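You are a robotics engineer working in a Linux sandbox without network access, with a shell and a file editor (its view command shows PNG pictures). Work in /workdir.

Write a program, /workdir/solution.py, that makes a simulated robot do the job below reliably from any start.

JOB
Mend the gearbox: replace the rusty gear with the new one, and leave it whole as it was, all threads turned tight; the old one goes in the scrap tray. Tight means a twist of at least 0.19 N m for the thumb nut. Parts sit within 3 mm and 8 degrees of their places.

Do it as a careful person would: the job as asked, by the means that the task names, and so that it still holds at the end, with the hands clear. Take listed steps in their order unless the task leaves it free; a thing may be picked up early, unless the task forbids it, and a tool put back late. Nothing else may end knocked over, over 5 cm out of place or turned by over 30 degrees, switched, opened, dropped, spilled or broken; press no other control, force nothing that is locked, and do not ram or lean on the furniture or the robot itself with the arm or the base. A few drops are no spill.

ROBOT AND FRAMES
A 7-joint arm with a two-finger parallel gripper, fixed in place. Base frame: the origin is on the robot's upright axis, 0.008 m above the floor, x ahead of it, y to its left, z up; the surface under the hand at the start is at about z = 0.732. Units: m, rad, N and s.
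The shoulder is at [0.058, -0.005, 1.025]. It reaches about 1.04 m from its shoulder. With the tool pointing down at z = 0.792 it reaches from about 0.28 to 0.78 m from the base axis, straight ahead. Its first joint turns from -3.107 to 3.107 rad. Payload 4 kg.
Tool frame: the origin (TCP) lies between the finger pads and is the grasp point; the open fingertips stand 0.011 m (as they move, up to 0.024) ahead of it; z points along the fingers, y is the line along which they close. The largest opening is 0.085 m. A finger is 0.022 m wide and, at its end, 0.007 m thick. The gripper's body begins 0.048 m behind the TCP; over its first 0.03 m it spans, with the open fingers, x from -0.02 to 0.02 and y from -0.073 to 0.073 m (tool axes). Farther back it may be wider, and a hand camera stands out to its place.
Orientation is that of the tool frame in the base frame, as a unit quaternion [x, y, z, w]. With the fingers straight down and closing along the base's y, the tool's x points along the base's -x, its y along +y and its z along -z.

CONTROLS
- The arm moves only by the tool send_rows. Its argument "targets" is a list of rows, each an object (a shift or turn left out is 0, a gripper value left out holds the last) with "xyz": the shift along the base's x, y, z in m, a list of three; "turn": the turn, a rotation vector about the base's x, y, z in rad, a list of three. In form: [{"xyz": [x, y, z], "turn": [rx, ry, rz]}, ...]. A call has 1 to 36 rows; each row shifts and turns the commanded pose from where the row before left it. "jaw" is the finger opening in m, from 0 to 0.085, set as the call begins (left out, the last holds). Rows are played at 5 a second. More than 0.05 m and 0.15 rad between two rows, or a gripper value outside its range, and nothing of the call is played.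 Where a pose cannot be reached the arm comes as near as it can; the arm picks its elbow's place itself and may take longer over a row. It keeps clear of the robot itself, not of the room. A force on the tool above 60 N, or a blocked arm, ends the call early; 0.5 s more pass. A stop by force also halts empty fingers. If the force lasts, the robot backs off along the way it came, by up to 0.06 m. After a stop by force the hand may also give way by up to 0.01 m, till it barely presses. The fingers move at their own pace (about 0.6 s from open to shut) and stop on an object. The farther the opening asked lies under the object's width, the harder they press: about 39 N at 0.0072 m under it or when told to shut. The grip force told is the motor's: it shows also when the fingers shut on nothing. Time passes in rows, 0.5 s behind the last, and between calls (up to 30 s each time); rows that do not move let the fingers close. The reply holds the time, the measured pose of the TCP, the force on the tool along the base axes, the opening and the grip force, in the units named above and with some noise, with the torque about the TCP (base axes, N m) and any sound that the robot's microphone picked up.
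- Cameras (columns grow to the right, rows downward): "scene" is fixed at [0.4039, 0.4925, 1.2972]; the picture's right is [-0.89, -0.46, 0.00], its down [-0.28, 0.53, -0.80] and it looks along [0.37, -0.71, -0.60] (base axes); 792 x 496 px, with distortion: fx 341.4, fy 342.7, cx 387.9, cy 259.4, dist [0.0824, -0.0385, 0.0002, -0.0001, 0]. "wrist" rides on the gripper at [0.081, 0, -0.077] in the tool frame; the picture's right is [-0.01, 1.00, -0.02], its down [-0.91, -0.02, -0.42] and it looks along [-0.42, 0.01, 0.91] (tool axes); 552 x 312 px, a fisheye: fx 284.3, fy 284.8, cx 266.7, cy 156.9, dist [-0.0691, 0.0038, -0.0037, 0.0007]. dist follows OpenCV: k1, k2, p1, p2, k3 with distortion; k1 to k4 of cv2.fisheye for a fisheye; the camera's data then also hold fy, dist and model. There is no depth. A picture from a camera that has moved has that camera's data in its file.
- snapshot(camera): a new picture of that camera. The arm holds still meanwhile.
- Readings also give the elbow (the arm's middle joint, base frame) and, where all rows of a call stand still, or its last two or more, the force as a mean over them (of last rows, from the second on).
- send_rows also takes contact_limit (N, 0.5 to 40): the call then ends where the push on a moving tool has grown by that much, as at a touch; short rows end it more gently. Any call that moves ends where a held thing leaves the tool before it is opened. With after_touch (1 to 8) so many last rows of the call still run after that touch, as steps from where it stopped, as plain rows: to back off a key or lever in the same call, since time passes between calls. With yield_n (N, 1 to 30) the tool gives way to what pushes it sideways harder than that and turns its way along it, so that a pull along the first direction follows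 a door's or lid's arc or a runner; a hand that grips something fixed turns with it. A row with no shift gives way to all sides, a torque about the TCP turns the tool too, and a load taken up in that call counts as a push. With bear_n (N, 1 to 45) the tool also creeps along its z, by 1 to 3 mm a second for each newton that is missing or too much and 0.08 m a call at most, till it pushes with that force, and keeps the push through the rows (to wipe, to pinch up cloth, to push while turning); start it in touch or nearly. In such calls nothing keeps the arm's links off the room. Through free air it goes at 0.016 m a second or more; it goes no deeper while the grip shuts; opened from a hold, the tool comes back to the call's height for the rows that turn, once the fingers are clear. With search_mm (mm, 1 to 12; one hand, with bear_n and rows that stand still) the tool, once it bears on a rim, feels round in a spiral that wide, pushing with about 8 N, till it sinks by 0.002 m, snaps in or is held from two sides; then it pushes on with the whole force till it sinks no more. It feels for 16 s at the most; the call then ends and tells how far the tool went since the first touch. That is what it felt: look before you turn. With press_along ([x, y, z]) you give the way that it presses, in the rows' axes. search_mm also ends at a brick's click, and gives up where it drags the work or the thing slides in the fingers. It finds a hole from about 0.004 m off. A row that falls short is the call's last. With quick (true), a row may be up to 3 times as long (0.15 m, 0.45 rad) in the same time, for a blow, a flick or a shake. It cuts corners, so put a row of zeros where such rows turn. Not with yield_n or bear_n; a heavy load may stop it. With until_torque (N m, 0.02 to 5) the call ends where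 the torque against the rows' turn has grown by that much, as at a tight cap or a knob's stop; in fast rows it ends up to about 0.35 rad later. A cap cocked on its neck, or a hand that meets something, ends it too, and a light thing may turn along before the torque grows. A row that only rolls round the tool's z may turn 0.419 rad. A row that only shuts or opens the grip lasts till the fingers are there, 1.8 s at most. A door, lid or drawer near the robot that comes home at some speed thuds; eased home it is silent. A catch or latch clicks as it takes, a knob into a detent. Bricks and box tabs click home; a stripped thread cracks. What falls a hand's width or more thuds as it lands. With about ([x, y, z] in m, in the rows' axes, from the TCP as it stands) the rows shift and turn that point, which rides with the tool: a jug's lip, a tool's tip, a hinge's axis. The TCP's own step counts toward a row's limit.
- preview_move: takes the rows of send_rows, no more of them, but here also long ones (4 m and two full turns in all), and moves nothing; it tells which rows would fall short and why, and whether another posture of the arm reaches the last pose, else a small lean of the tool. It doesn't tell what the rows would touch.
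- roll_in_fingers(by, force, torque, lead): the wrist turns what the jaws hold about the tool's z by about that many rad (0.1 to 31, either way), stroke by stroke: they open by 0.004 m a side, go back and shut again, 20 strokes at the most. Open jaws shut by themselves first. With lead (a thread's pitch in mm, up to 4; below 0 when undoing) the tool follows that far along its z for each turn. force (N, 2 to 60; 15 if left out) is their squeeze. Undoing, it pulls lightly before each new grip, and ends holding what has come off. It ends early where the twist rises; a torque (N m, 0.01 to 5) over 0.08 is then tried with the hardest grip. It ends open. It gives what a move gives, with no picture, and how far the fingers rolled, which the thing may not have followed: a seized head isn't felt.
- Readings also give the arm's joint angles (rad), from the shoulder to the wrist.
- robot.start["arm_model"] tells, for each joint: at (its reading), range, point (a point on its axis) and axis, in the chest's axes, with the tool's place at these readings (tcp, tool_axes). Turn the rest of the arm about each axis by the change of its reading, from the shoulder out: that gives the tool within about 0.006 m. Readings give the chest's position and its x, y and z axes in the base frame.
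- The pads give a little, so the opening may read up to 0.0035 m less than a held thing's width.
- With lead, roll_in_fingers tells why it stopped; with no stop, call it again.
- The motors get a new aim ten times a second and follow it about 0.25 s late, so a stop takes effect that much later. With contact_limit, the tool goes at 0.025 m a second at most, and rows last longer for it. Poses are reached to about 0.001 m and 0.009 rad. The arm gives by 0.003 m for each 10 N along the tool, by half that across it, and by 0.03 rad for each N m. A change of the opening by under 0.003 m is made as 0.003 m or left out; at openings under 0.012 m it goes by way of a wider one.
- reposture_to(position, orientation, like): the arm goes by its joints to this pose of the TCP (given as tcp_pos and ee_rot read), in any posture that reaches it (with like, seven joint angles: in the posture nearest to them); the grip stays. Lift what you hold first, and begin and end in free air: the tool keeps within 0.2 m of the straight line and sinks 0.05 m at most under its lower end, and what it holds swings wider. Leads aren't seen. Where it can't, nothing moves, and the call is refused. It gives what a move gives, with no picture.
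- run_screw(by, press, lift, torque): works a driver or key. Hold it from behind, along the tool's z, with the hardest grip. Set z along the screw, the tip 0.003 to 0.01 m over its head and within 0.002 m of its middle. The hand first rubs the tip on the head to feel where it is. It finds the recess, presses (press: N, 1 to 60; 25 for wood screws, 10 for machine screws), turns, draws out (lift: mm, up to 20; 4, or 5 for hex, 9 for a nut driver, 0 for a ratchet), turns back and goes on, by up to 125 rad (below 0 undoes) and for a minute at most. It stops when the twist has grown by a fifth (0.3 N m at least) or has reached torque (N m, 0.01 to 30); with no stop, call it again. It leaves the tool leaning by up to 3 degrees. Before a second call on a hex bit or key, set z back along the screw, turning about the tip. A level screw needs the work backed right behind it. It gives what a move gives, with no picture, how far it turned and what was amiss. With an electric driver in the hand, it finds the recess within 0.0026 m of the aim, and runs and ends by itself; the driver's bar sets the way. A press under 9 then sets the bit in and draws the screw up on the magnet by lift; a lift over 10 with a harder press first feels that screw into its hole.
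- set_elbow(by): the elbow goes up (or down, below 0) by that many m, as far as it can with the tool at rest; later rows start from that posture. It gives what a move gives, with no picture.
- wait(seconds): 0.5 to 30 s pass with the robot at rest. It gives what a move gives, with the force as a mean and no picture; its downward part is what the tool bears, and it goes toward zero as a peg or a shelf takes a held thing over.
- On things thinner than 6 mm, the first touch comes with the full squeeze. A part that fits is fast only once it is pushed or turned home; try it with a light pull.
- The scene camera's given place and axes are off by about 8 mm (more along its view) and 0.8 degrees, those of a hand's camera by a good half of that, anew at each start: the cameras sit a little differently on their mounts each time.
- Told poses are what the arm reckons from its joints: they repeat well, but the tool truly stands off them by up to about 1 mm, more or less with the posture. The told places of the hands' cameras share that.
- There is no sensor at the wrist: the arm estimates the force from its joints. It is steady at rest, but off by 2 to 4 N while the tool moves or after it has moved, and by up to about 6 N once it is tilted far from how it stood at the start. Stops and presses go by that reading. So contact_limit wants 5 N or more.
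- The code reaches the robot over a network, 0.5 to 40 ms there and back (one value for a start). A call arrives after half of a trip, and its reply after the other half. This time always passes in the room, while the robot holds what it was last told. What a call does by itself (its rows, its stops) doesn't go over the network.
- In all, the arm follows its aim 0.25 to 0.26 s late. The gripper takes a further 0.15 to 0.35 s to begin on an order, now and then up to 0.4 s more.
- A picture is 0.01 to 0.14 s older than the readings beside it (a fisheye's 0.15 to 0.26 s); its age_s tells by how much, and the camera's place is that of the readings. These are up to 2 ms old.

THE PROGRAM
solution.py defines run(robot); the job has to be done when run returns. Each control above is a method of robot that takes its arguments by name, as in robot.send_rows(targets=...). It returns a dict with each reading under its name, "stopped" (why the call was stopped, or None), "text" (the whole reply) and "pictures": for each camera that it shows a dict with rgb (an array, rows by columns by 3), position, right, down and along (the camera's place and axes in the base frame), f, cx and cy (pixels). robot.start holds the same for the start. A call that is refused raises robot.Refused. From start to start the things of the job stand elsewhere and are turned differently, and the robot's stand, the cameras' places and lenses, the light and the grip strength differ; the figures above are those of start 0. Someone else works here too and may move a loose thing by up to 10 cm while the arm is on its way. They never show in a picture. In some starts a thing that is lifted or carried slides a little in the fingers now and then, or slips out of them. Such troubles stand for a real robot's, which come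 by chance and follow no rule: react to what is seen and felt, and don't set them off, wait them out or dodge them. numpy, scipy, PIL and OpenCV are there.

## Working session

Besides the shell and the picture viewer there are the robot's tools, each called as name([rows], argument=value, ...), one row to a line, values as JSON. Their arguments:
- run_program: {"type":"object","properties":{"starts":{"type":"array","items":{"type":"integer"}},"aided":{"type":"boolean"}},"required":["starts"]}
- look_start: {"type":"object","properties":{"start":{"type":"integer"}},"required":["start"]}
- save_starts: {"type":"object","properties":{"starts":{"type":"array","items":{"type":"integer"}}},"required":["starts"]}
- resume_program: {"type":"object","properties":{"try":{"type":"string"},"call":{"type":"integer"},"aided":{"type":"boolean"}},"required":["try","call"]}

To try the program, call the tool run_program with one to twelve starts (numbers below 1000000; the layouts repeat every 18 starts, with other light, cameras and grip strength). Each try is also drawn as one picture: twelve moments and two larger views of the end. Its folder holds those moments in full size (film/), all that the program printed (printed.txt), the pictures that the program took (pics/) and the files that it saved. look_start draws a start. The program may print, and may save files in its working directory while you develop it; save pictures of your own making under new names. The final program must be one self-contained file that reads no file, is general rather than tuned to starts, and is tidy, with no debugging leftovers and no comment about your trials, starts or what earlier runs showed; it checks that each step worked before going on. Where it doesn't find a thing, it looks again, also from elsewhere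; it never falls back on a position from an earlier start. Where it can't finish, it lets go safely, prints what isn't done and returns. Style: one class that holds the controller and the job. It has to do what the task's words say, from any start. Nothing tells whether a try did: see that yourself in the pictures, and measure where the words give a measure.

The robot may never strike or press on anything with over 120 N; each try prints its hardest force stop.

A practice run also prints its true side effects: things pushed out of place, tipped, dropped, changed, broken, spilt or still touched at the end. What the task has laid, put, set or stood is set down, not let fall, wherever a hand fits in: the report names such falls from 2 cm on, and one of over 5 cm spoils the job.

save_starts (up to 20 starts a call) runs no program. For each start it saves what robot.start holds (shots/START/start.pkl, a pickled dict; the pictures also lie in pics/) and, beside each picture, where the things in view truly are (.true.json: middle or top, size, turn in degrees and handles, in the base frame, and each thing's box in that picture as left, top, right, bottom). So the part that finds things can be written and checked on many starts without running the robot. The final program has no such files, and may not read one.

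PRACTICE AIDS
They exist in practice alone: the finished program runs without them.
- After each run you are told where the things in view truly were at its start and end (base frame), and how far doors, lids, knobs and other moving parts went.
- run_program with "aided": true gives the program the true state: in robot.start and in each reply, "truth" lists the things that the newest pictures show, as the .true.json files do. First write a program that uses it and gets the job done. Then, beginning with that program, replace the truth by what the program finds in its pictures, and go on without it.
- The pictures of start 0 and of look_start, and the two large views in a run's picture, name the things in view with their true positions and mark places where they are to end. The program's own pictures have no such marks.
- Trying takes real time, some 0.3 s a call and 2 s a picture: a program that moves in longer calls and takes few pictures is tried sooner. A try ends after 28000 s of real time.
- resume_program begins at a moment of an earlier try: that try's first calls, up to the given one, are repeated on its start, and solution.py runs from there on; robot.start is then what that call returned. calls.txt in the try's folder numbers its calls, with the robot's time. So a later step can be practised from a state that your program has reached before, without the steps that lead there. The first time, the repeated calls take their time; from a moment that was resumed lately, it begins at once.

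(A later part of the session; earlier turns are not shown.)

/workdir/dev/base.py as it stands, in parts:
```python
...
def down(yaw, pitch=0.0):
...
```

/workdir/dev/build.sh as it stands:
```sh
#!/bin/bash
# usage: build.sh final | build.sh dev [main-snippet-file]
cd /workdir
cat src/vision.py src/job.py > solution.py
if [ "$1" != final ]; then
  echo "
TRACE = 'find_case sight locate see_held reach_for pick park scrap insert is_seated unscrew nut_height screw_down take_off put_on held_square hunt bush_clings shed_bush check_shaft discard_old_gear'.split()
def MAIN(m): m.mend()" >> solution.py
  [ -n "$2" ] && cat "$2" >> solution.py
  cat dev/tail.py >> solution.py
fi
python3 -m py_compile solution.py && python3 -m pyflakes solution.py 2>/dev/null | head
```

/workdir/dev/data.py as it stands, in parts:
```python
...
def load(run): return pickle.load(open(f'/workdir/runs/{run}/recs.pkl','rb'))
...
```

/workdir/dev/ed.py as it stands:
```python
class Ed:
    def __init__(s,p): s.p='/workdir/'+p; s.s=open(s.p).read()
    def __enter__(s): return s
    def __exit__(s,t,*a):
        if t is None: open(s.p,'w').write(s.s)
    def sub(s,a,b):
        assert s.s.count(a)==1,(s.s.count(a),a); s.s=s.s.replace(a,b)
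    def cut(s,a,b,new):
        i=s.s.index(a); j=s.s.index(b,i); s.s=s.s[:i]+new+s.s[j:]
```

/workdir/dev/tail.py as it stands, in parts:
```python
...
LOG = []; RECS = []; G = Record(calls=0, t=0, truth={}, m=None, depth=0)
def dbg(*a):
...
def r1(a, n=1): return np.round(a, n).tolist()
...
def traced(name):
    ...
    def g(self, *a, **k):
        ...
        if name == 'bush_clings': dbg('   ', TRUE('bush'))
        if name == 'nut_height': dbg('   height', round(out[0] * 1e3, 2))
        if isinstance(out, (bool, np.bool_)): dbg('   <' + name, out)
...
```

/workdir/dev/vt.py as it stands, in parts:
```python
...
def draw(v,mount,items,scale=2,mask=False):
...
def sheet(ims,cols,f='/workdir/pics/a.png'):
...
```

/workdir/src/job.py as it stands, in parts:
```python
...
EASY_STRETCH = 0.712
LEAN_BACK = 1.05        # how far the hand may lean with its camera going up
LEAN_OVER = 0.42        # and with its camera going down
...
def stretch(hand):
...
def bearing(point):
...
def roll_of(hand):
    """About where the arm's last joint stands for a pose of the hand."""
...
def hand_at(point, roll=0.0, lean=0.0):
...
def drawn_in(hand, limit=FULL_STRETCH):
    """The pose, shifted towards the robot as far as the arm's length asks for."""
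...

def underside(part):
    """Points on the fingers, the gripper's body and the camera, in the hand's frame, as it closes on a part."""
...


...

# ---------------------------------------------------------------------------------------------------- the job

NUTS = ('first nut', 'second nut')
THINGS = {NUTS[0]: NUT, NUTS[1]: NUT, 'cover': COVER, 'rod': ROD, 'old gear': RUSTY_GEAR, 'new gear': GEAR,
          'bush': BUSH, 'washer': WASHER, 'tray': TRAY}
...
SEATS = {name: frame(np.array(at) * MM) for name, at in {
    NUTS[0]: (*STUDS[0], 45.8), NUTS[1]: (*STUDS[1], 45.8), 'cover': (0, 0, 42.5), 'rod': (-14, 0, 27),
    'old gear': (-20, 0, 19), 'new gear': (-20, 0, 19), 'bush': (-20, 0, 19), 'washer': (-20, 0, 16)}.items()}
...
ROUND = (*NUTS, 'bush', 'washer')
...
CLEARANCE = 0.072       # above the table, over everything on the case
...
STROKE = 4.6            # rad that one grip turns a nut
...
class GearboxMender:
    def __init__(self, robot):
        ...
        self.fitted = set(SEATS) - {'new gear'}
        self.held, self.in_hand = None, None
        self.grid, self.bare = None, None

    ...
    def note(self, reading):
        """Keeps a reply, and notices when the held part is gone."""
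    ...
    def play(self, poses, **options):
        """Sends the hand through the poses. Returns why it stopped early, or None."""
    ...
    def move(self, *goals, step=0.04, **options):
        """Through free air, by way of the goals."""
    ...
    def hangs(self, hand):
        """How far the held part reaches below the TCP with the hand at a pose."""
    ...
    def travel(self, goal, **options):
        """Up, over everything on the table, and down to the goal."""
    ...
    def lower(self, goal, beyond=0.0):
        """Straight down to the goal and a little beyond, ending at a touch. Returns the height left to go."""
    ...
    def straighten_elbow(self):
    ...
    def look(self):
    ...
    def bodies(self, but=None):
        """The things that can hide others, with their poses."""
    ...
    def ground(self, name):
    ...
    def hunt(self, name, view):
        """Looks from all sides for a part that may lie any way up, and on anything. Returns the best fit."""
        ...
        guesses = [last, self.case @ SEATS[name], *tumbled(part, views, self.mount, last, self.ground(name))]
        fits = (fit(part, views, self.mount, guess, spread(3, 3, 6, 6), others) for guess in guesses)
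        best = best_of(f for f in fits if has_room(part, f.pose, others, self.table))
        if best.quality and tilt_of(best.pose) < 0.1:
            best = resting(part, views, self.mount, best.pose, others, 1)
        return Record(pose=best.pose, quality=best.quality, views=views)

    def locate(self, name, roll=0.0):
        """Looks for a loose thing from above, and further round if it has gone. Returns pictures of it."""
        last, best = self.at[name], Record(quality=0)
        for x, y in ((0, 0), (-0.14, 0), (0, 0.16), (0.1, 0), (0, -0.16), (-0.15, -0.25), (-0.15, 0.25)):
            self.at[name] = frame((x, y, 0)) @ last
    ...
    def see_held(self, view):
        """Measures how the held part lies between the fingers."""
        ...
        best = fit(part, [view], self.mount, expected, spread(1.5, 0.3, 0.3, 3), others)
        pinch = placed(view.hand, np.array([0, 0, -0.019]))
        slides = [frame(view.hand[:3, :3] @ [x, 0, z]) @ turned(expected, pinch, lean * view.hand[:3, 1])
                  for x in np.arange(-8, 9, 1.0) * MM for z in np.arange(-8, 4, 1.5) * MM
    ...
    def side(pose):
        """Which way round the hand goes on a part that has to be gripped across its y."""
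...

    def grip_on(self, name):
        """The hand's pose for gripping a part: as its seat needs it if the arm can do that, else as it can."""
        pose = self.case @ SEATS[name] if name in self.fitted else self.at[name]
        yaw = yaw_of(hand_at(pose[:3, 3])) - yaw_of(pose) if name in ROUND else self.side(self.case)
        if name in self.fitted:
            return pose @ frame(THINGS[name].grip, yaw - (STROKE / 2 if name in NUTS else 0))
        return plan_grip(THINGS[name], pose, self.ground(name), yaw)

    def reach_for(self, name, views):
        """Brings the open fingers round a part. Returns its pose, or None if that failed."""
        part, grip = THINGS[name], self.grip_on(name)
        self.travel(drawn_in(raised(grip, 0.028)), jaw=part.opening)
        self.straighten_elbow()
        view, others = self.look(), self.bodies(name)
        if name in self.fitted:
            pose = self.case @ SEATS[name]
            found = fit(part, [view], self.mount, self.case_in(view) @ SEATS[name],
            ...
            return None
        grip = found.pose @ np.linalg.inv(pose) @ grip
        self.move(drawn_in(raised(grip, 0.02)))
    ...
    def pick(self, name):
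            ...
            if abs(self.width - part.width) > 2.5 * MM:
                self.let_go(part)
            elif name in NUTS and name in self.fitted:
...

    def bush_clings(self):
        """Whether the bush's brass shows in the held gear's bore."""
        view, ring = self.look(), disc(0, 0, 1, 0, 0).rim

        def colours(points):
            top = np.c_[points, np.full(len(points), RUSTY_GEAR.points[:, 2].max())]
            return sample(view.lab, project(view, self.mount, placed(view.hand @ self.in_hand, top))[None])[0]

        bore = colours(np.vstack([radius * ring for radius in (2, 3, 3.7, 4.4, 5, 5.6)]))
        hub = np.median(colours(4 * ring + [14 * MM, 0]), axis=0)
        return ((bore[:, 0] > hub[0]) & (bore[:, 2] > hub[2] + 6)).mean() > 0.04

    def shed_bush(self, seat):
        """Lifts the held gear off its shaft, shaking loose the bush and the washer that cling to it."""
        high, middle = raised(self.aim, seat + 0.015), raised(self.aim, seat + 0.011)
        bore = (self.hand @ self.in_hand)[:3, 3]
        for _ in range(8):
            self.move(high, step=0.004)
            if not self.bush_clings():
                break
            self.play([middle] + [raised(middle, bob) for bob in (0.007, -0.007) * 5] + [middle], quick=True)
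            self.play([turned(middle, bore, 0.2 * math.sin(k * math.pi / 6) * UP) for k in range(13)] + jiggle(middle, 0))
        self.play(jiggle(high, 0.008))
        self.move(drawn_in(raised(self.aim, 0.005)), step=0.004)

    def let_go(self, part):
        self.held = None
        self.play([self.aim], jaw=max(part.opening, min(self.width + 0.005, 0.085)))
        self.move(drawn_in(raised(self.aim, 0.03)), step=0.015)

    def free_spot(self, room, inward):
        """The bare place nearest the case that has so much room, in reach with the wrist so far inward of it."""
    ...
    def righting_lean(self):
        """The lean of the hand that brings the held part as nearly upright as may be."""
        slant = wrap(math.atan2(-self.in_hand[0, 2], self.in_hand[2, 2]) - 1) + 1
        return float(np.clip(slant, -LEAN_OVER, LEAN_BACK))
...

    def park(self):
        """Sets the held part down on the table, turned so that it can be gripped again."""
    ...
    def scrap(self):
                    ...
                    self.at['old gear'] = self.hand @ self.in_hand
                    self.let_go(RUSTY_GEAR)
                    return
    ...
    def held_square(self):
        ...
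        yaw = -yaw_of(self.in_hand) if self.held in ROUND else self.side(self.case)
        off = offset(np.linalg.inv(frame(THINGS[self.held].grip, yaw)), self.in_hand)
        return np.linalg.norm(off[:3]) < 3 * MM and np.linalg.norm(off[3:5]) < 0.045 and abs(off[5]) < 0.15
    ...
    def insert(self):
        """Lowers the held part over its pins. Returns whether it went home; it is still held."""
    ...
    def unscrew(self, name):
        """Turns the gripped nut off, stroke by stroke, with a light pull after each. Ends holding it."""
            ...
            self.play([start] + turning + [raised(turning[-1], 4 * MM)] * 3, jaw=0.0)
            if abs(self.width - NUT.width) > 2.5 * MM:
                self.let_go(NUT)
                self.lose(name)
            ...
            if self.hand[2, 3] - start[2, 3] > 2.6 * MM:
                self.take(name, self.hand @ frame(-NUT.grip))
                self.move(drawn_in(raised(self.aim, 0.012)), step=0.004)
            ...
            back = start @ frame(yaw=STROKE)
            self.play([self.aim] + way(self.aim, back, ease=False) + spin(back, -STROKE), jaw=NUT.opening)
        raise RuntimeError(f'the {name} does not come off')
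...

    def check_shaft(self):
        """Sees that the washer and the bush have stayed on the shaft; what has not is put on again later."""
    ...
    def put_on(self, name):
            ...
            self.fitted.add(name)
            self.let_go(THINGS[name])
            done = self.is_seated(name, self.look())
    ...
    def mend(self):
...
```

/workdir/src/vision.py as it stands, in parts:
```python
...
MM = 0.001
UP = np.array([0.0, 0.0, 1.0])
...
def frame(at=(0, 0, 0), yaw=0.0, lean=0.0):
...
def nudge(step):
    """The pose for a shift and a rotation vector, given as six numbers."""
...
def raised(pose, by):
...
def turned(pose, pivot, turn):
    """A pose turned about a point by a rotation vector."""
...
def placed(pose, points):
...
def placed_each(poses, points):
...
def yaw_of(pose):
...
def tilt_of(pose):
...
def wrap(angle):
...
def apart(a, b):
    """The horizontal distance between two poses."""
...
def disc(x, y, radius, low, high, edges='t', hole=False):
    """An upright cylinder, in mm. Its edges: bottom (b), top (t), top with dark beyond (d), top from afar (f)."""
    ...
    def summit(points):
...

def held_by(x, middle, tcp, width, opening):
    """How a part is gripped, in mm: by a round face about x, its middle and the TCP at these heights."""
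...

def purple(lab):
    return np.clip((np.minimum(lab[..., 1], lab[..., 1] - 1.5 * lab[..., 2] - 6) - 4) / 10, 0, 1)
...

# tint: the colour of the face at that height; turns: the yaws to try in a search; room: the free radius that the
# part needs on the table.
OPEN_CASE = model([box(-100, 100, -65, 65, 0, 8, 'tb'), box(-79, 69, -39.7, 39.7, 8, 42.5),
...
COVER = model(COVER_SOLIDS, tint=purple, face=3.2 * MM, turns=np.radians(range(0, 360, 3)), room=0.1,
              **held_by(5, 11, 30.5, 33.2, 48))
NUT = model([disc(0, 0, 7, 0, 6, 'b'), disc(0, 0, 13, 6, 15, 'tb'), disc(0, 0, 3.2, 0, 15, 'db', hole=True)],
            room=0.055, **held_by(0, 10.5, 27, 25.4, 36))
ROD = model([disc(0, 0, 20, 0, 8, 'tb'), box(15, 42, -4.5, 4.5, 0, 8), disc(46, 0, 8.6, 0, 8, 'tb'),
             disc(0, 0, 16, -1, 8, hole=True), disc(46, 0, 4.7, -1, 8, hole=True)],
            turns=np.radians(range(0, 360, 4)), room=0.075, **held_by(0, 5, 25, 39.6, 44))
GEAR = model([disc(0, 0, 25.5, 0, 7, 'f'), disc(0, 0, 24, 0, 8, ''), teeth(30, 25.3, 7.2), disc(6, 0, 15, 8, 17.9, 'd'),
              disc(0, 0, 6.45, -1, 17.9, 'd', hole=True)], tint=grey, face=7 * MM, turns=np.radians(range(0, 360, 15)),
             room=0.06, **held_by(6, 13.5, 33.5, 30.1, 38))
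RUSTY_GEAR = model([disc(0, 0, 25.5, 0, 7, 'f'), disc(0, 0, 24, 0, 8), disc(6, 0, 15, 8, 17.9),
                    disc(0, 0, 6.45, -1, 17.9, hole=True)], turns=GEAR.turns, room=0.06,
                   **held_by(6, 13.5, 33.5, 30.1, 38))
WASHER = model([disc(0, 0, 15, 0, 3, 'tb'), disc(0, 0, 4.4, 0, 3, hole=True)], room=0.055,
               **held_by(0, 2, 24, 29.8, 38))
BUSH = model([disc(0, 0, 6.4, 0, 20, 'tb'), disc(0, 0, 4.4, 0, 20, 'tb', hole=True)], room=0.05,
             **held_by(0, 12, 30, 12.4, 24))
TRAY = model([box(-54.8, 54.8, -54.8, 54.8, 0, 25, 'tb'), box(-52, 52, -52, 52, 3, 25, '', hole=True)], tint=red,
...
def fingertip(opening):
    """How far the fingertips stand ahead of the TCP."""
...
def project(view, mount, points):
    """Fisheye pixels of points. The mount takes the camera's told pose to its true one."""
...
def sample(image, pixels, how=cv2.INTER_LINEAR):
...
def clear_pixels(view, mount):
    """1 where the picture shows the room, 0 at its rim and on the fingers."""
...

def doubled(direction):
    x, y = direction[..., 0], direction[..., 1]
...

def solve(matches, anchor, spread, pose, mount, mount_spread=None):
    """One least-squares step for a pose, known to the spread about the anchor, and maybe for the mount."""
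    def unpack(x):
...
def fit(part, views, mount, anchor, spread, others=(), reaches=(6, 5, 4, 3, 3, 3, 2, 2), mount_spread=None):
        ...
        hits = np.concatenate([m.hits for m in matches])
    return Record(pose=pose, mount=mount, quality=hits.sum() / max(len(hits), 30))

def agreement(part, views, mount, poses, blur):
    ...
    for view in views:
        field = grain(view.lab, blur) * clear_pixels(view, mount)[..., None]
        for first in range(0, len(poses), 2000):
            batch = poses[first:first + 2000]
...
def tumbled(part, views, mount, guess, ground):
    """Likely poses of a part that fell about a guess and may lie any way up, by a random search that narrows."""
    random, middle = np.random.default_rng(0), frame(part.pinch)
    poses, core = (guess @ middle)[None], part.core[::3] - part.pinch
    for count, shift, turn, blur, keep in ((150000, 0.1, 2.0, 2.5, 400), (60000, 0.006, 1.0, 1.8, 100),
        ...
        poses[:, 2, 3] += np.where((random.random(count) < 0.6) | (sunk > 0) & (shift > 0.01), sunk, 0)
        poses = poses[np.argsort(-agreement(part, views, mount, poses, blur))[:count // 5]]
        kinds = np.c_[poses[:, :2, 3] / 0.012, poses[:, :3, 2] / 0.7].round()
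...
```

```bash
cd /workdir/dev && python3 - <<'E'
from ed import Ed
with Ed('src/vision.py') as e:
    e.cut("def held_by","def purple",'''def pinch(x, z, back, width, opening, across=None):
    """A way to grip a part, in mm: about a point, with the TCP so far back, on a round face or along a direction."""
    return Record(at=np.array([x, 0, z]) * MM, tcp=np.array([x, 0, z + back]) * MM, back=back * MM, width=width * MM,
                  opening=opening * MM, across=across)


''')
    e.sub('''# tint: the colour of the face at that height; turns: the yaws to try in a search; room: the free radius that the
# part needs on the table.''','''# tint: the colour of the face at that height; turns: the yaws to try in a search; room: the free radius that the
# part needs on the table; pinches: the first is for fitting the part, the others for when it has fallen awkwardly.''')
    e.sub("**held_by(5, 11, 30.5, 33.2, 48))","pinches=[pinch(5, 11, 19.5, 33.2, 48)])")
    e.sub("**held_by(0, 10.5, 27, 25.4, 36))","pinches=[pinch(0, 10.5, 16.5, 25.4, 36)])")
    e.sub("room=0.075, **held_by(0, 5, 25, 39.6, 44))","""room=0.075,
            pinches=[pinch(0, 4, 21, 39.6, 44), pinch(0, 4, 21, 39.6, 52), pinch(46, 4, 22, 17, 27),
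                     pinch(0, 4, 24, 8, 26, UP), pinch(17.3, 4, 13, 74.5, 84, np.array([1.0, 0, 0]))])""")
    e.sub("             room=0.06, **held_by(6, 13.5, 33.5, 30.1, 38))","             room=0.06, pinches=[pinch(6, 13.5, 20, 30.1, 38), pinch(0, 4, 18, 53, 66)])")
    e.sub("room=0.06,\n                   **held_by(6, 13.5, 33.5, 30.1, 38))","room=0.06, pinches=GEAR.pinches)")
    e.sub("**held_by(0, 2, 24, 29.8, 38))","pinches=[pinch(0, 2, 22, 29.8, 38)])")
    e.sub("**held_by(0, 12, 30, 12.4, 24))","pinches=[pinch(0, 10, 20, 12.4, 24)])")
    e.sub("middle = np.random.default_rng(0), frame(part.pinch)","middle = np.random.default_rng(0), frame(part.pinches[0].at)")
    e.sub("part.core[::3] - part.pinch","part.core[::3] - middle[:3, 3]")
    e.sub("        poses = poses[np.argsort(-agreement(","        poses = poses[np.linalg.norm(poses[:, :2, 3] - guess[:2, 3], axis=1) < 0.16]\n        poses = poses[np.argsort(-agreement(")
    e.sub("quality=hits.sum() / max(len(hits), 30))","quality=hits.sum() / max(len(hits), 30, len(views) * least * len(part.points)))")
    e.sub("mount_spread=None):\n    \"\"\"Refines a pose on the pictures' edges. Its quality is the share of the outline that lies on edges.\"\"\"",
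          "mount_spread=None, least=0.0):\n    \"\"\"Refines a pose on the pictures' edges. Its quality is the share of the shown outline that lies on edges, where\n    at least so much of the outline counts as shown.\"\"\"")
with Ed('src/job.py') as e:
    e.cut("def underside","# ---------------------------------------------------------------------------------------------------- the job",'''def underside(grip):
    """Points on the fingers, the gripper's body and the camera, in the hand's frame, as it closes for a pinch."""
    shut, wide, tip = grip.width / 2 / MM + 2, grip.opening / 2 / MM, -fingertip(grip.width) / MM
    rows = [(np.linspace(-11, 11, 5), shut, tip), (np.linspace(-11, 11, 5), wide + 3, tip + 1),
            (np.linspace(-12, 12, 5), wide + 8, tip + 1), ((-12, 0, 12), wide + 12, tip + 20),
            ((-19, 0, 19), wide + 32, tip + 45), ((-38, 38), 60, 65), ((-100, -70, 40), 20, 58), ((-50, 50), 30, 130)]
    return np.array([(x, side * y, z) for xs, y, z in rows for x in xs for side in (-1, 1)]) * MM


def slant_of(axis):
    """How far the hand has to lean back to bring upright a part whose axis is given in the hand's frame."""
    return wrap(np.arctan2(-axis[..., 0], axis[..., 2]) - 1) + 1


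def plan_grip(part, pose, ground, yaw):
    """The best pinch and pose of the hand on a loose part: clear of the ground, in reach, upright and at the yaw."""
    angles = np.array(list(itertools.product(np.radians(range(-180, 180, 6)), np.arange(-7, 13) * 0.06,
                                             np.arange(-2, 3) * 0.15)))
    turns = np.tile(np.eye(4), (len(angles), 1, 1))
    turns[:, :3, :3] = Rotation.from_euler('ZYX', angles + [yaw, 0, 0]).as_matrix()
    twist, lean, sideways = angles.T
    roll, slant = wrap(yaw + twist - math.pi - bearing(pose[:3, 3])), slant_of(pose[:3, 2] @ turns[:, :3, :3])
    awkward = 0.05 * abs(twist) + np.maximum(lean, -1.5 * lean) + 2 * abs(sideways) + 20 * np.maximum(abs(roll) - 2.8, 0)
    to_right = 0.5 * abs(slant) + 2.5 * abs(slant - slant.clip(-LEAN_OVER, LEAN_BACK))
    options = []
    for grip in part.pinches:
        along = abs(turns[:, :3, 1] @ pose[:3, :3] @ (UP if grip.across is None else grip.across)).clip(0, 1)
        askew = np.arcsin(along) if grip.across is None else np.arccos(along)
        price = (awkward + 3 * askew + (1.5 if grip.across is UP else to_right) + (grip is not part.pinches[0]))
        for aside, back in itertools.product((0, -3, 3, -6, 6), (0, 1, 2, 3.5, 5, 7)) if askew.min() < 0.6 else ():
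            hands = frame(placed(pose, grip.at)) @ turns[askew < 0.6] @ frame((aside * MM, 0, grip.back + back * MM))
            points = placed_each(hands, underside(grip))
            sunk = ground(points) + 0.5 * MM - points[..., 2]
            if grip.across is None:
                local = placed(np.linalg.inv(pose), points)
                sunk = np.maximum(sunk, part.summit(local) - local[..., 2])
            bite = (fingertip(grip.width) - grip.back) / MM - back
            cost = (price[askew < 0.6] + 0.01 * abs(aside) + 0.03 * back + 0.1 * max(2 - bite, 0) ** 2
                    + 0.5 * sunk.max(1).clip(0) / MM + 0.3 * (stretch(hands) - EASY_STRETCH).clip(0) / MM)
            options.append((cost.min(), grip, hands[cost.argmin()]))
    return min(options, key=lambda option: option[0], default=(0, None, None))[1:]


''')
    e.sub("        self.held, self.in_hand = None, None\n","        self.held, self.in_hand, self.grip = None, None, NUT.pinches[0]\n")
    e.sub("spread(3, 3, 6, 6), others) for guess","spread(3, 3, 6, 6), others, least=0.3) for guess")
    e.sub('''        if best.quality and tilt_of(best.pose) < 0.1:
            best = resting(part, views, self.mount, best.pose, others, 1)
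''','''        if part in (ROD, BUSH, WASHER) and best.pose[2, 2] < 0:
            best.pose = best.pose @ nudge([0, 0, part.hull[:, 2].max(), math.pi, 0, 0])
        if best.quality and tilt_of(best.pose) < 0.1:
            best.pose = resting(part, views, self.mount, best.pose, others, 1).pose
''')
    e.sub("((0, 0), (-0.14, 0), (0, 0.16), (0.1, 0), (0, -0.16), (-0.15, -0.25), (-0.15, 0.25))","((0, 0), (-0.14, 0), (-0.02, 0.17), (-0.02, -0.17), (-0.15, -0.25), (-0.15, 0.25))")
    e.cut("    def grip_on","        self.straighten_elbow()\n        view, others = self.look(), self.bodies(name)",'''    def grip_on(self, name):
        """A pinch and the hand's pose for it: as the part's seat needs them if that can be done, else as it can."""
        part, pose = THINGS[name], self.case @ SEATS[name] if name in self.fitted else self.at[name]
        yaw = yaw_of(hand_at(pose[:3, 3])) if name in ROUND else yaw_of(pose) + self.side(self.case)
        if name in self.fitted:
            return part.pinches[0], frame(placed(pose, part.pinches[0].tcp), yaw - (STROKE / 2 if name in NUTS else 0))
        return plan_grip(part, pose, self.ground(name), yaw)

    def reach_for(self, name, views):
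        """Brings the open fingers round a part. Returns its pose, or None if that failed."""
        part, (grip, hand) = THINGS[name], self.grip_on(name)
        if grip is None:
            return None
        self.grip = grip
        self.travel(drawn_in(raised(hand, 0.028)), jaw=grip.opening)
''')
    e.cut("        grip = found.pose @ np.linalg.inv(pose) @ grip","    def bush_clings",'''        hand = found.pose @ np.linalg.inv(pose) @ hand
        self.move(drawn_in(raised(hand, 0.02)))
        if self.lower(hand, 3 * MM if part in (GEAR, WASHER) else 0.0) > 3.5 * MM:
            self.move(drawn_in(raised(hand, 0.028)))
            return None
        return found.pose

    def take(self, name, pose):
        """Notes that the shut fingers hold a part that lay at the pose; they have centred and aligned it."""
        in_hand = np.linalg.inv(self.hand) @ pose
        middle = placed(in_hand, self.grip.at)
        axis = in_hand[:3, :3] @ (UP if self.grip.across is None else self.grip.across)
        aligned = axis * ([1, 0, 1] if self.grip.across is None else [0, 1, 0])
        turn = np.cross(axis, aligned / np.linalg.norm(aligned))
        self.held, self.in_hand = name, frame((0, -middle[1], 0)) @ turned(in_hand, middle, turn)
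        self.fitted.discard(name)
        self.at.pop(name, None)

    def pick(self, name):
        """Grips a part and lifts it clear. Returns whether it is held."""
        views, seat = [], self.case @ SEATS[name]
        if name not in self.fitted:
            views = self.locate(name, 0.0 if name in (*ROUND, *self.astray) else roll_of(self.grip_on(name)[1]))
            if name in NUTS and apart(self.at[name], seat) < 2.5 * MM:
                self.fitted.add(name)
        pose = self.reach_for(name, views)
        if pose is not None:
            self.play([self.aim], jaw=0.0)
            if abs(self.width - self.grip.width) > 3.5 * MM:
                self.let_go()
            elif name in NUTS and name in self.fitted:
                self.unscrew(name)
            else:
                self.take(name, pose)
                clear = drawn_in(raised(self.aim, 0.028))
                if name == 'old gear' and apart(pose, seat) < 3 * MM:
                    self.shed_bush(raised(self.aim, seat[2, 3] - pose[2, 3] + 0.011))
                self.move(clear, step=0.004)
        if not self.held and name not in self.fitted:
            self.astray.add(name)
        return self.held == name

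''')
    e.cut("    def bush_clings","    def free_spot",'''    def bush_clings(self):
        """Whether the bush's brass shows in the held gear's bore, on the side where a sunken bush is hidden."""
        view, ring = self.look(), disc(0, 0, 1, 0, 0).rim
        far_side = ring[ring @ self.in_hand[0, :2] > 0.5 * MM]

        def colours(points):
            top = np.c_[points, np.full(len(points), RUSTY_GEAR.points[:, 2].max())]
            return sample(view.lab, project(view, self.mount, placed(view.hand @ self.in_hand, top))[None])[0]

        self.see_held(view)
        bore = colours(np.vstack([radius * far_side for radius in np.arange(2.5, 8, 0.5)]))
        hub = np.median(colours(4 * ring + [15 * MM, 0]), axis=0)
        return ((bore[:, 0] > hub[0] - 8) & (bore[:, 2] > hub[2] + 6)).mean() > 0.08

    def shed_bush(self, hand):
        """Holds the gear a little up its shaft till the washer that clings to it has sunk back with the bush."""
        self.move(hand, step=0.004)
        for _ in range(40):
            if not self.bush_clings():
                return
            self.note(self.robot.wait(seconds=4))
        raise RuntimeError('the bush sticks in the rusty gear')

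    def let_go(self):
        self.held = None
        self.play([self.aim], jaw=max(self.grip.opening, min(self.width + 0.005, 0.085)))
        self.move(drawn_in(raised(self.aim, 0.03)), step=0.015)

''')
    e.cut("        slant = wrap(math.atan2(-self.in_hand","    def park",'''        return float(np.clip(slant_of(self.in_hand[:3, 2]), -LEAN_OVER, LEAN_BACK)) if self.grip.across is not UP else 0.0

    def hand_for(self, spot, roll):
        """The hand's pose that sets the held part on a spot; one held by its faces is leant so that it lies down."""
        hand = hand_at(spot, roll, self.righting_lean()) @ nudge([0, 0, 0, 0.45 * round(self.in_hand[1, 2]), 0, 0])
        fingers = hand[2, 3] - placed(hand, underside(self.grip))[:, 2].min()
        return frame([*(spot - (hand @ self.in_hand)[:3, 3])[:2], max(self.hangs(hand), fingers)]) @ hand

''')
    e.sub("self.let_go(part)","self.let_go()"); e.sub("self.let_go(RUSTY_GEAR)","self.let_go()"); e.sub("self.let_go(THINGS[name])","self.let_go()")
    e.s=e.s.replace("self.let_go(NUT)","self.let_go()").replace("NUT.opening","self.grip.opening").replace("NUT.width","self.grip.width").replace("NUT.grip","self.grip.tcp")
    e.sub("frame(THINGS[self.held].grip, yaw)","frame(THINGS[self.held].pinches[0].tcp, yaw)")
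    e.sub("        pinch = placed(view.hand, np.array([0, 0, -0.019]))\n","        middle = placed(expected, self.grip.at)\n"); e.sub("turned(expected, pinch, lean","turned(expected, middle, lean")
with Ed('dev/tail.py') as e:
    e.sub("THINGS[self.held].grip","THINGS[self.held].pinches[0].tcp")
    e.sub("        if name == 'nut_height'","""        if name == 'grip_on' and out[0] is not None and a[0] not in self.fitted: dbg('   PLAN', a[0], round(out[0].opening * 1e3), 'roll', round(roll_of(out[1]), 2), 'tilt', round(tilt_of(out[1]), 2), 'pinch', r1(placed(np.linalg.inv(out[1]) @ self.at[a[0]], out[0].at) * 1e3))
        if name == 'nut_height'""")
with Ed('dev/build.sh') as e: e.sub("check_shaft","check_shaft grip_on")
E
cd .. && dev/build.sh dev && cat > dev/th.py <<'E'
"""re-runs recorded hunts: th.py run:index:name ..."""
import sys; sys.path.insert(0,'/workdir')
from vt import *
import solution as S
def rehunt(R,i,name):
    r=R[i+1]; m=S.GearboxMender(Record(start=r)); m.case,m.mount,m.at,m.fitted=r['case'],r['mount'],dict(r['at']),r['fitted']; m.table=m.case[2,3]
    it=iter([view(R[i+1]),view(R[i+2])]); m.travel=lambda *a,**k:None; m.look=lambda:next(it); S.G.truth=[t for t in R[i+2]['truth'] if 'centre' in t and 'tilt' in t]
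    t=time.time(); f=m.hunt(name,view(R[i])); line=S.LOG[-1][9:]; m.at[name]=f.pose; t1=time.time(); m.grip_on(name); print(line,S.LOG[-1][9:],round(t1-t),round(time.time()-t1)); return m,f
if __name__=='__main__':
    ims=[]
    for a in sys.argv[1:]:
        run,i,name=a.split(':'); m,f=rehunt(load(run),int(i),name)
        for v in f.views:
            im=np.pad(draw(v,m.mount,[(S.THINGS[name],f.pose,m.bodies(name))],2),((140,140),(140,140),(0,0))); p=np.clip(project(v,m.mount,f.pose[:3,3])*2,0,[1100,620]).astype(int)+140
            ims.append(im[p[1]-120:p[1]+120,p[0]-140:p[0]+140])
    sheet(ims,3)
E
cd dev; python3 th.py 021_start12:22:rod 021_start6:22:rod
```

```text
HUNT rod 0.51 [606.8, 296.4, 744.3] tilt 55 [([0.624, 0.162, 0.754], 90)] PLAN rod 44 roll 1.44 tilt 0.3 pinch [6.0, -0.0, -21.0] 8 1
HUNT rod 0.74 [520.4, 159.4, 749.9] tilt 0 [([0.521, 0.159, 0.75], 0)] PLAN rod 44 roll 1.33 tilt 0.0 pinch [0.0, 0.0, -21.0] 9 3
```

View /workdir/pics/a.png

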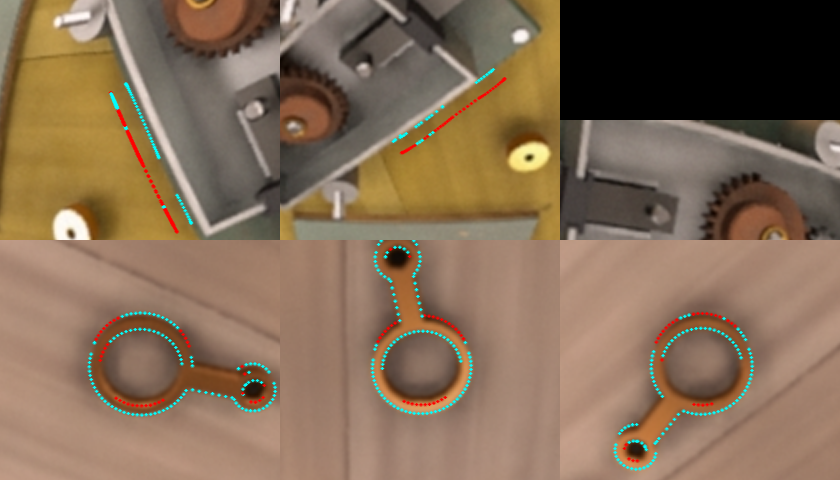

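```bash
cd /workdir/dev && python3 - <<'E'
from ed import Ed
with Ed('src/vision.py') as e:
    e.sub('''def doubled(direction):''','''def curved(lab):
    """0 where the pixels lie on long straight edges, else 1."""
    field, pixels = grain(lab, 2.0), np.dstack(np.meshgrid(*map(np.arange, lab.shape[1::-1])))
    angle, strength = np.arctan2(field[..., 1], field[..., 0]) / 2, (field ** 2).sum(-1) + 1e-4
    along = np.dstack([-np.sin(angle), np.cos(angle)])
    runs_on = [np.min([(sample(field, pixels + way * reach * along) * field).sum(-1) for reach in (12, 24, 36)], axis=0)
               for way in (-1, 1)]
    return np.clip(1.5 - 2.5 * np.max(runs_on, axis=0) / strength, 0, 1)


def doubled(direction):''')
    e.sub("        field = grain(view.lab, blur) * clear_pixels(view, mount)[..., None]\n        for first","        mask = clear_pixels(view, mount) * (1 if part is COVER else curved(view.lab))\n        field = grain(view.lab, blur) * mask[..., None]\n        for first")
    e.s=e.s.replace("way * reach * along","sign * reach * along").replace("for way in (-1, 1)]","for sign in (-1, 1)]")
E
cd ..; dev/build.sh dev; cd dev; python3 th.py 021_start12:22:rod 021_start6:22:rod; python3 - <<'E'
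from vt import *
v=view(load('021_start12')[22]); g=np.linalg.norm(grain(v.lab,2.5),axis=-1)*curved(v.lab)
sheet([(v.rgb*255).astype(np.uint8),np.dstack([(g*255).astype(np.uint8)]*3)],2)
E
```

```text
HUNT rod 0.84 [625.0, 162.4, 754.9] tilt 90 [([0.624, 0.162, 0.754], 90)] PLAN rod 44 roll 1.44 tilt 0.42 pinch [-3.0, -0.0, -21.0] 8 1
HUNT rod 0.76 [520.4, 159.5, 749.9] tilt 0 [([0.521, 0.159, 0.75], 0)] PLAN rod 44 roll 1.33 tilt 0.0 pinch [0.0, 0.0, -21.0] 9 3
```

View /workdir/pics/a.png

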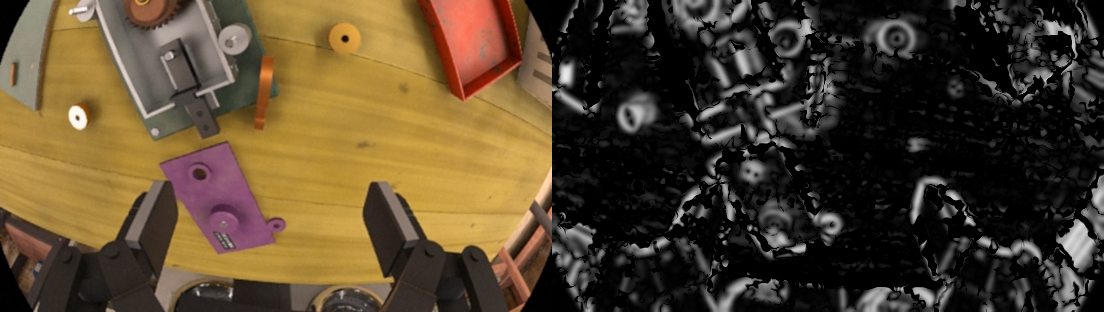

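```bash
cd /workdir && sed -i 's/(1.5 if grip.across is UP else to_right)/(0.2 if grip.across is UP else to_right)/' src/job.py && cat > dev/m5.py <<'E'
P_DROP, P_SHAFT = 0.45, 0.25
def MAIN(m):
    rng = np.random.default_rng(int(np.asarray(m.robot.start['pictures']['wrist']['rgb']).sum())); seen = set(); travel = m.travel; shed = m.shed_bush
    def drop(key, poses):
        dbg('DROP', key); m.play(poses or [m.aim], jaw=m.width + 0.012); m.play([m.aim], jaw=0.0); m.play([m.aim])
    def trav(goal, **o):
        key = (m.held, G.stack[0] if G.stack else '')
        if m.held and key not in seen:
            seen.add(key)
            if rng.random() < P_DROP:
                safe = m.table + CLEARANCE + m.hangs(m.aim)
                a, b = (drawn_in(raised(p, max(0, safe - p[2, 3]))) for p in (m.aim, goal))
                poses = way(m.aim, a, 0.03) + way(a, b, 0.03); k = int(rng.integers(3, len(poses)))
                m.play(poses[:k]); drop(key, poses[k:k + 3])
        travel(goal, **o)
    def sh(hand):
        if 'shed' not in seen:
            seen.add('shed')
            if rng.random() < P_SHAFT: m.move(hand, step=0.004); drop('shaft', [m.aim, m.aim, raised(m.aim, 0.008), raised(m.aim, 0.008)])
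        shed(hand)
    m.travel, m.shed_bush = trav, sh
    m.mend()
E
dev/build.sh dev dev/m5.py
```

```text
(no output)
```

run_program(starts=[2,3,5,7,13,14,15,16], aided=true)

```text
start 2: the program ran to its end; ended at 823 s after 258 calls; force stops 0; side effects: none; picture: runs/026_start2/film.png
truly, at the start (base frame, m): gear case middle [0.694, 0.112, 0.762], turned -61.0 degrees; gear middle [0.738, 0.36, 0.75], turned 97.0 degrees; drive pinion middle [0.667, 0.162, 0.771], turned -61.0 degrees; drive slider middle [0.726, 0.055, 0.759], turned -61.0 degrees; gear case cover middle [0.692, 0.116, 0.783], turned -61.0 degrees; thumb nut middle [0.631, 0.123, 0.785], turned -61.0 degrees; thumb nut middle [0.757, 0.101, 0.785], turned -61.0 degrees; scrap tray top [0.847, -0.072, 0.736], turned -121.0 degrees
truly, at the end (base frame, m): gear case middle [0.694, 0.112, 0.762], turned -61.0 degrees; thrust washer middle [0.685, 0.129, 0.749], turned -60.0 degrees; gear bush middle [0.694, 0.114, 0.757], turned -103.0 degrees; gear middle [0.738, 0.36, 0.75], turned 97.0 degrees; drive pinion middle [0.667, 0.162, 0.771], turned -61.0 degrees; drive slider middle [0.726, 0.055, 0.759], turned -61.0 degrees; connecting rod middle [0.582, 0.249, 0.736], turned -48.0 degrees; slider wiper middle [0.727, 0.053, 0.766], turned -61.0 degrees; gear case cover middle [0.459, 0.195, 0.741], turned -57.0 degrees; thumb nut middle [0.584, 0.052, 0.739], turned 138.0 degrees; thumb nut middle [0.619, -0.013, 0.739], turned 152.0 degrees; rusty gear middle [0.708, 0.118, 0.771], turned -72.0 degrees; scrap tray top [0.847, -0.072, 0.736], turned -121.0 degrees; gear board middle [0.703, 0.44, 0.74], turned -89.0 degrees; gearbox leaflet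 middle [0.974, 0.269, 0.865], turned -75.0 degrees
the second nut slipped out of the fingers
the cover slipped out of the fingers
the rod slipped out of the fingers
the old gear slipped out of the fingers
the old gear slipped out of the fingers
stopped: the old gear is not to be seen. Not done: put the rusty gear in the scrap tray; check the washer and the bush; have the washer on; have the bush on; have the new gear on; have the rod on; have the cover on; have the first nut on; have the second nut on
sim 822.8 real 1210 calls 258

start 3: the program ran to its end; ended at 1144 s after 409 calls; force stops 0; side effects: none; picture: runs/026_start3/film.png
truly, at the start (base frame, m): gear case middle [0.706, 0.119, 0.768], turned -54.0 degrees; gear middle [0.665, 0.309, 0.756], turned 149.0 degrees; drive pinion middle [0.673, 0.165, 0.777], turned -54.0 degrees; drive slider middle [0.744, 0.066, 0.765], turned -54.0 degrees; gear case cover middle [0.703, 0.123, 0.789], turned -54.0 degrees; thumb nut middle [0.642, 0.123, 0.791], turned -54.0 degrees; thumb nut middle [0.77, 0.116, 0.791], turned -54.0 degrees; scrap tray top [0.757, -0.103, 0.742], turned -71.0 degrees
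truly, at the end (base frame, m): gear case middle [0.706, 0.119, 0.768], turned -55.0 degrees; drive pinion middle [0.673, 0.166, 0.777], turned -52.0 degrees; drive slider middle [0.743, 0.067, 0.765], turned -55.0 degrees; slider wiper middle [0.745, 0.065, 0.772], turned -55.0 degrees; gear case cover middle [0.703, 0.123, 0.789], turned -55.0 degrees; thumb nut middle [0.642, 0.123, 0.791], turned 138.0 degrees; thumb nut middle [0.77, 0.115, 0.791], turned 111.0 degrees; rusty gear middle [0.757, -0.102, 0.751], turned -10.0 degrees; scrap tray top [0.757, -0.103, 0.742], turned -71.0 degrees; scrap tray middle [0.757, -0.103, 0.75], turned -71.0 degrees; gearbox leaflet middle [0.93, 0.162, 0.87], turned -88.0 degrees; gear board middle [0.655, 0.419, 0.746], turned -80.0 degrees
the old gear slipped out of the fingers
the new gear slipped out of the fingers
the rod slipped out of the fingers
the second nut slipped out of the fingers
The gearbox is mended.
sim 1144.4 real 1825 calls 409

start 5: the program ran to its end; ended at 531 s after 141 calls; force stops 0; side effects: none; picture: runs/026_start5/film.png
truly, at the start (base frame, m): gear case middle [0.629, 0.26, 0.772], turned -50.0 degrees; gear middle [0.685, 0.55, 0.76], turned -46.0 degrees; drive pinion middle [0.593, 0.304, 0.781], turned -50.0 degrees; drive slider middle [0.671, 0.211, 0.769], turned -50.0 degrees; gear case cover middle [0.626, 0.264, 0.793], turned -50.0 degrees; thumb nut middle [0.565, 0.259, 0.795], turned -50.0 degrees; thumb nut middle [0.693, 0.262, 0.795], turned -50.0 degrees; scrap tray top [0.724, -0.007, 0.746], turned -91.0 degrees
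truly, at the end (base frame, m): gear case middle [0.629, 0.26, 0.772], turned -50.0 degrees; gear middle [0.685, 0.55, 0.76], turned -46.0 degrees; drive pinion middle [0.593, 0.304, 0.781], turned -50.0 degrees; drive slider middle [0.671, 0.211, 0.769], turned -50.0 degrees; gear case cover middle [0.626, 0.264, 0.794], turned -50.0 degrees; thumb nut middle [0.534, 0.116, 0.749], turned -93.0 degrees; thumb nut middle [0.693, 0.262, 0.801], turned 86.0 degrees; scrap tray middle [0.724, -0.007, 0.754], turned -91.0 degrees; gearbox leaflet middle [0.944, 0.332, 0.875], turned -91.0 degrees; gear board middle [0.672, 0.541, 0.75], turned -75.0 degrees
the first nut slipped out of the fingers
stopped: the second nut does not come off. Not done: take the second nut off; take the cover off; take the rod off; put the rusty gear in the scrap tray; check the washer and the bush; have the washer on; have the bush on; have the new gear on; have the rod on; have the cover on; have the first nut on; have the second nut on
sim 530.8 real 919 calls 141

start 7: the program ran to its end; ended at 2439 s after 749 calls; force stops 0; side effects: none; picture: runs/026_start7/film.png
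truly, at the start (base frame, m): gear case middle [0.61, -0.047, 0.777], turned -88.0 degrees; gear middle [0.79, 0.196, 0.755], turned 145.0 degrees; drive pinion middle [0.609, 0.009, 0.786], turned -88.0 degrees; drive slider middle [0.612, -0.112, 0.773], turned -88.0 degrees; gear case cover middle [0.61, -0.042, 0.798], turned -88.0 degrees; thumb nut middle [0.559, -0.009, 0.8], turned -88.0 degrees; thumb nut middle [0.662, -0.086, 0.8], turned -88.0 degrees; scrap tray top [0.686, -0.253, 0.75], turned -125.0 degrees; scrap tray middle [0.686, -0.253, 0.759], turned -125.0 degrees
truly, at the end (base frame, m): gear case middle [0.611, -0.047, 0.777], turned -88.0 degrees; drive pinion middle [0.609, 0.01, 0.786], turned -83.0 degrees; drive slider middle [0.613, -0.112, 0.773], turned -89.0 degrees; slider wiper middle [0.613, -0.114, 0.781], turned -89.0 degrees; gear case cover middle [0.611, -0.042, 0.798], turned -89.0 degrees; thumb nut middle [0.528, -0.24, 0.759], turned -158.0 degrees; thumb nut middle [0.491, -0.073, 0.754], turned 123.0 degrees; rusty gear middle [0.686, -0.253, 0.759], turned -107.0 degrees; scrap tray top [0.686, -0.253, 0.75], turned -125.0 degrees; scrap tray middle [0.686, -0.253, 0.759], turned -125.0 degrees; small laundry basket middle [0.739, -0.495, 0.791], turned -97.0 degrees
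the first nut slipped out of the fingers
the old gear slipped out of the fingers
the new gear slipped out of the fingers
the cover slipped out of the fingers
the first nut slipped out of the fingers
stopped: a step failed too often. Not done: have the first nut on; have the second nut on
sim 2438.7 real 2916 calls 749

start 13: the program ran to its end; ended at 697 s after 223 calls; force stops 0; side effects: gb gear old was dropped, not set down; picture: runs/026_start13/film.png
truly, at the start (base frame, m): gear case middle [0.575, 0.135, 0.776], turned -132.0 degrees; gear middle [0.73, 0.437, 0.763], turned 157.0 degrees; drive pinion middle [0.613, 0.177, 0.785], turned -132.0 degrees; drive slider middle [0.532, 0.086, 0.772], turned -132.0 degrees; slider wiper middle [0.531, 0.085, 0.78], turned -132.0 degrees; gear case cover middle [0.579, 0.139, 0.797], turned -132.0 degrees; thumb nut middle [0.565, 0.198, 0.799], turned -132.0 degrees; thumb nut middle [0.586, 0.072, 0.799], turned -132.0 degrees; scrap tray top [0.707, -0.13, 0.749], turned -103.0 degrees; green work t-shirt middle [0.762, -0.359, 0.805], its own corners (two of the hem, then the upper outer ends) [[0.805, -0.279, 0.752], [0.783, -0.317, 0.752], [0.726, -0.28, 0.768], [0.743, -0.276, 0.751]], the middle of its top edge [0.752, -0.377, 0.847], 10% lying open; scrap tray middle [0.707, -0.13, 0.758], turned -103.0 degrees; small laundry basket middle [0.757, -0.365, 0.79], turned -97.0 degrees
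truly, at the end (base frame, m): 
the second nut slipped out of the fingers
the old gear slipped out of the fingers
the old gear slipped out of the fingers
stopped: the old gear is not to be seen. Not done: put the rusty gear in the scrap tray; check the washer and the bush; have the washer on; have the bush on; have the new gear on; have the rod on; have the cover on; have the first nut on; have the second nut on
sim 696.8 real 1063 calls 223

start 14: the program ran to its end; ended at 475 s after 138 calls; force stops 0; side effects: none; picture: runs/026_start14/film.png
truly, at the start (base frame, m): gear case middle [0.54, 0.076, 0.771], turned -155.0 degrees; gear middle [0.696, 0.326, 0.759], turned 111.0 degrees; drive pinion middle [0.592, 0.1, 0.78], turned -155.0 degrees; drive slider middle [0.481, 0.048, 0.768], turned -155.0 degrees; slider wiper middle [0.479, 0.048, 0.775], turned -155.0 degrees; gear case cover middle [0.545, 0.078, 0.792], turned -155.0 degrees; thumb nut middle [0.556, 0.138, 0.794], turned -155.0 degrees; thumb nut middle [0.525, 0.014, 0.794], turned -155.0 degrees; scrap tray top [0.689, -0.134, 0.745], turned -93.0 degrees
truly, at the end (base frame, m): gear case middle [0.54, 0.076, 0.771], turned -155.0 degrees; gear middle [0.696, 0.326, 0.759], turned 111.0 degrees; drive pinion middle [0.592, 0.1, 0.78], turned -155.0 degrees; drive slider middle [0.481, 0.048, 0.768], turned -155.0 degrees; connecting rod middle [0.537, 0.074, 0.772], turned -155.0 degrees; gear case cover middle [0.506, 0.099, 0.801], turned -154.0 degrees; thumb nut middle [0.49, 0.196, 0.748], turned 62.0 degrees; thumb nut middle [0.54, -0.07, 0.748], turned 45.0 degrees; rusty gear middle [0.558, 0.084, 0.769], turned -155.0 degrees;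 scrap tray top [0.689, -0.134, 0.745], turned -93.0 degrees; gear board middle [0.618, 0.388, 0.749], turned -91.0 degrees
the cover slipped out of the fingers
stopped: the cover is not to be seen. Not done: take the cover off; take the rod off; put the rusty gear in the scrap tray; check the washer and the bush; have the washer on; have the bush on; have the new gear on; have the rod on; have the cover on; have the first nut on; have the second nut on
sim 475.4 real 812 calls 138

start 15: the program ran to its end; ended at 185 s after 77 calls; force stops 8, the hardest at 87 N; side effects: none; picture: runs/026_start15/film.png
truly, at the start (base frame, m): gear case middle [0.626, 0.031, 0.766], turned -107.0 degrees; gear middle [0.812, 0.276, 0.754], turned 117.0 degrees; drive pinion middle [0.643, 0.085, 0.775], turned -107.0 degrees; drive slider middle [0.608, -0.032, 0.763], turned -107.0 degrees; slider wiper middle [0.607, -0.034, 0.77], turned -107.0 degrees; gear case cover middle [0.628, 0.035, 0.787], turned -107.0 degrees; thumb nut middle [0.59, 0.083, 0.789], turned -107.0 degrees; thumb nut middle [0.663, -0.022, 0.789], turned -107.0 degrees; scrap tray top [0.731, -0.246, 0.74], turned -95.0 degrees
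truly, at the end (base frame, m): gear case middle [0.473, 0.121, 0.766], turned -83.0 degrees; gear middle [0.814, 0.278, 0.754], turned 117.0 degrees; drive pinion middle [0.466, 0.177, 0.775], turned -83.0 degrees; drive slider middle [0.482, 0.056, 0.763], turned -83.0 degrees; gear case cover middle [0.472, 0.126, 0.787], turned -83.0 degrees; thumb nut middle [0.418, 0.154, 0.793], turned -173.0 degrees; thumb nut middle [0.528, 0.087, 0.789], turned -83.0 degrees; gear board middle [0.788, 0.291, 0.744], turned -112.0 degrees
truly, parts that move: brown shipping carton back bottom flap turns from 90 (shut) to 0 (open) degrees: 0 at the start, 0 to 0 on the way, 0 at the end
stopped: there is no free place for the first nut. Not done: take the first nut off; take the second nut off; take the cover off; take the rod off; put the rusty gear in the scrap tray; check the washer and the bush; have the washer on; have the bush on; have the new gear on; have the rod on; have the cover on; have the first nut on; have the second nut on
the first nut slipped out of the fingers
sim 185.1 real 524 calls 77

start 16: the program ran to its end; ended at 464 s after 126 calls; force stops 0; side effects: none; picture: runs/026_start16/film.png
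truly, at the start (base frame, m): gear case middle [0.685, 0.185, 0.767], turned -100.0 degrees; gear middle [0.706, 0.469, 0.75], turned -147.0 degrees; drive pinion middle [0.695, 0.24, 0.776], turned -100.0 degrees; drive slider middle [0.674, 0.12, 0.763], turned -100.0 degrees; gear case cover middle [0.686, 0.189, 0.788], turned -100.0 degrees; thumb nut middle [0.643, 0.232, 0.79], turned -100.0 degrees; thumb nut middle [0.728, 0.137, 0.79], turned -100.0 degrees; scrap tray top [0.668, -0.094, 0.74], turned -57.0 degrees; gear board middle [0.594, 0.452, 0.745], turned -68.0 degrees
truly, at the end (base frame, m): gear case middle [0.686, 0.185, 0.767], turned -100.0 degrees; gear middle [0.706, 0.469, 0.75], turned -147.0 degrees; drive pinion middle [0.695, 0.241, 0.776], turned -100.0 degrees; gear case cover middle [0.686, 0.19, 0.788], turned -100.0 degrees; thumb nut middle [0.565, 0.221, 0.744], turned 21.0 degrees; thumb nut middle [0.591, 0.319, 0.749], turned -90.0 degrees; scrap tray top [0.668, -0.094, 0.74], turned -57.0 degrees; gear board middle [0.594, 0.452, 0.745], turned -68.0 degrees
the second nut slipped out of the fingers
stopped: the second nut is not to be seen. Not done: take the second nut off; take the cover off; take the rod off; put the rusty gear in the scrap tray; check the washer and the bush; have the washer on; have the bush on; have the new gear on; have the rod on; have the cover on; have the first nut on; have the second nut on
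sim 464.1 real 837 calls 126
```

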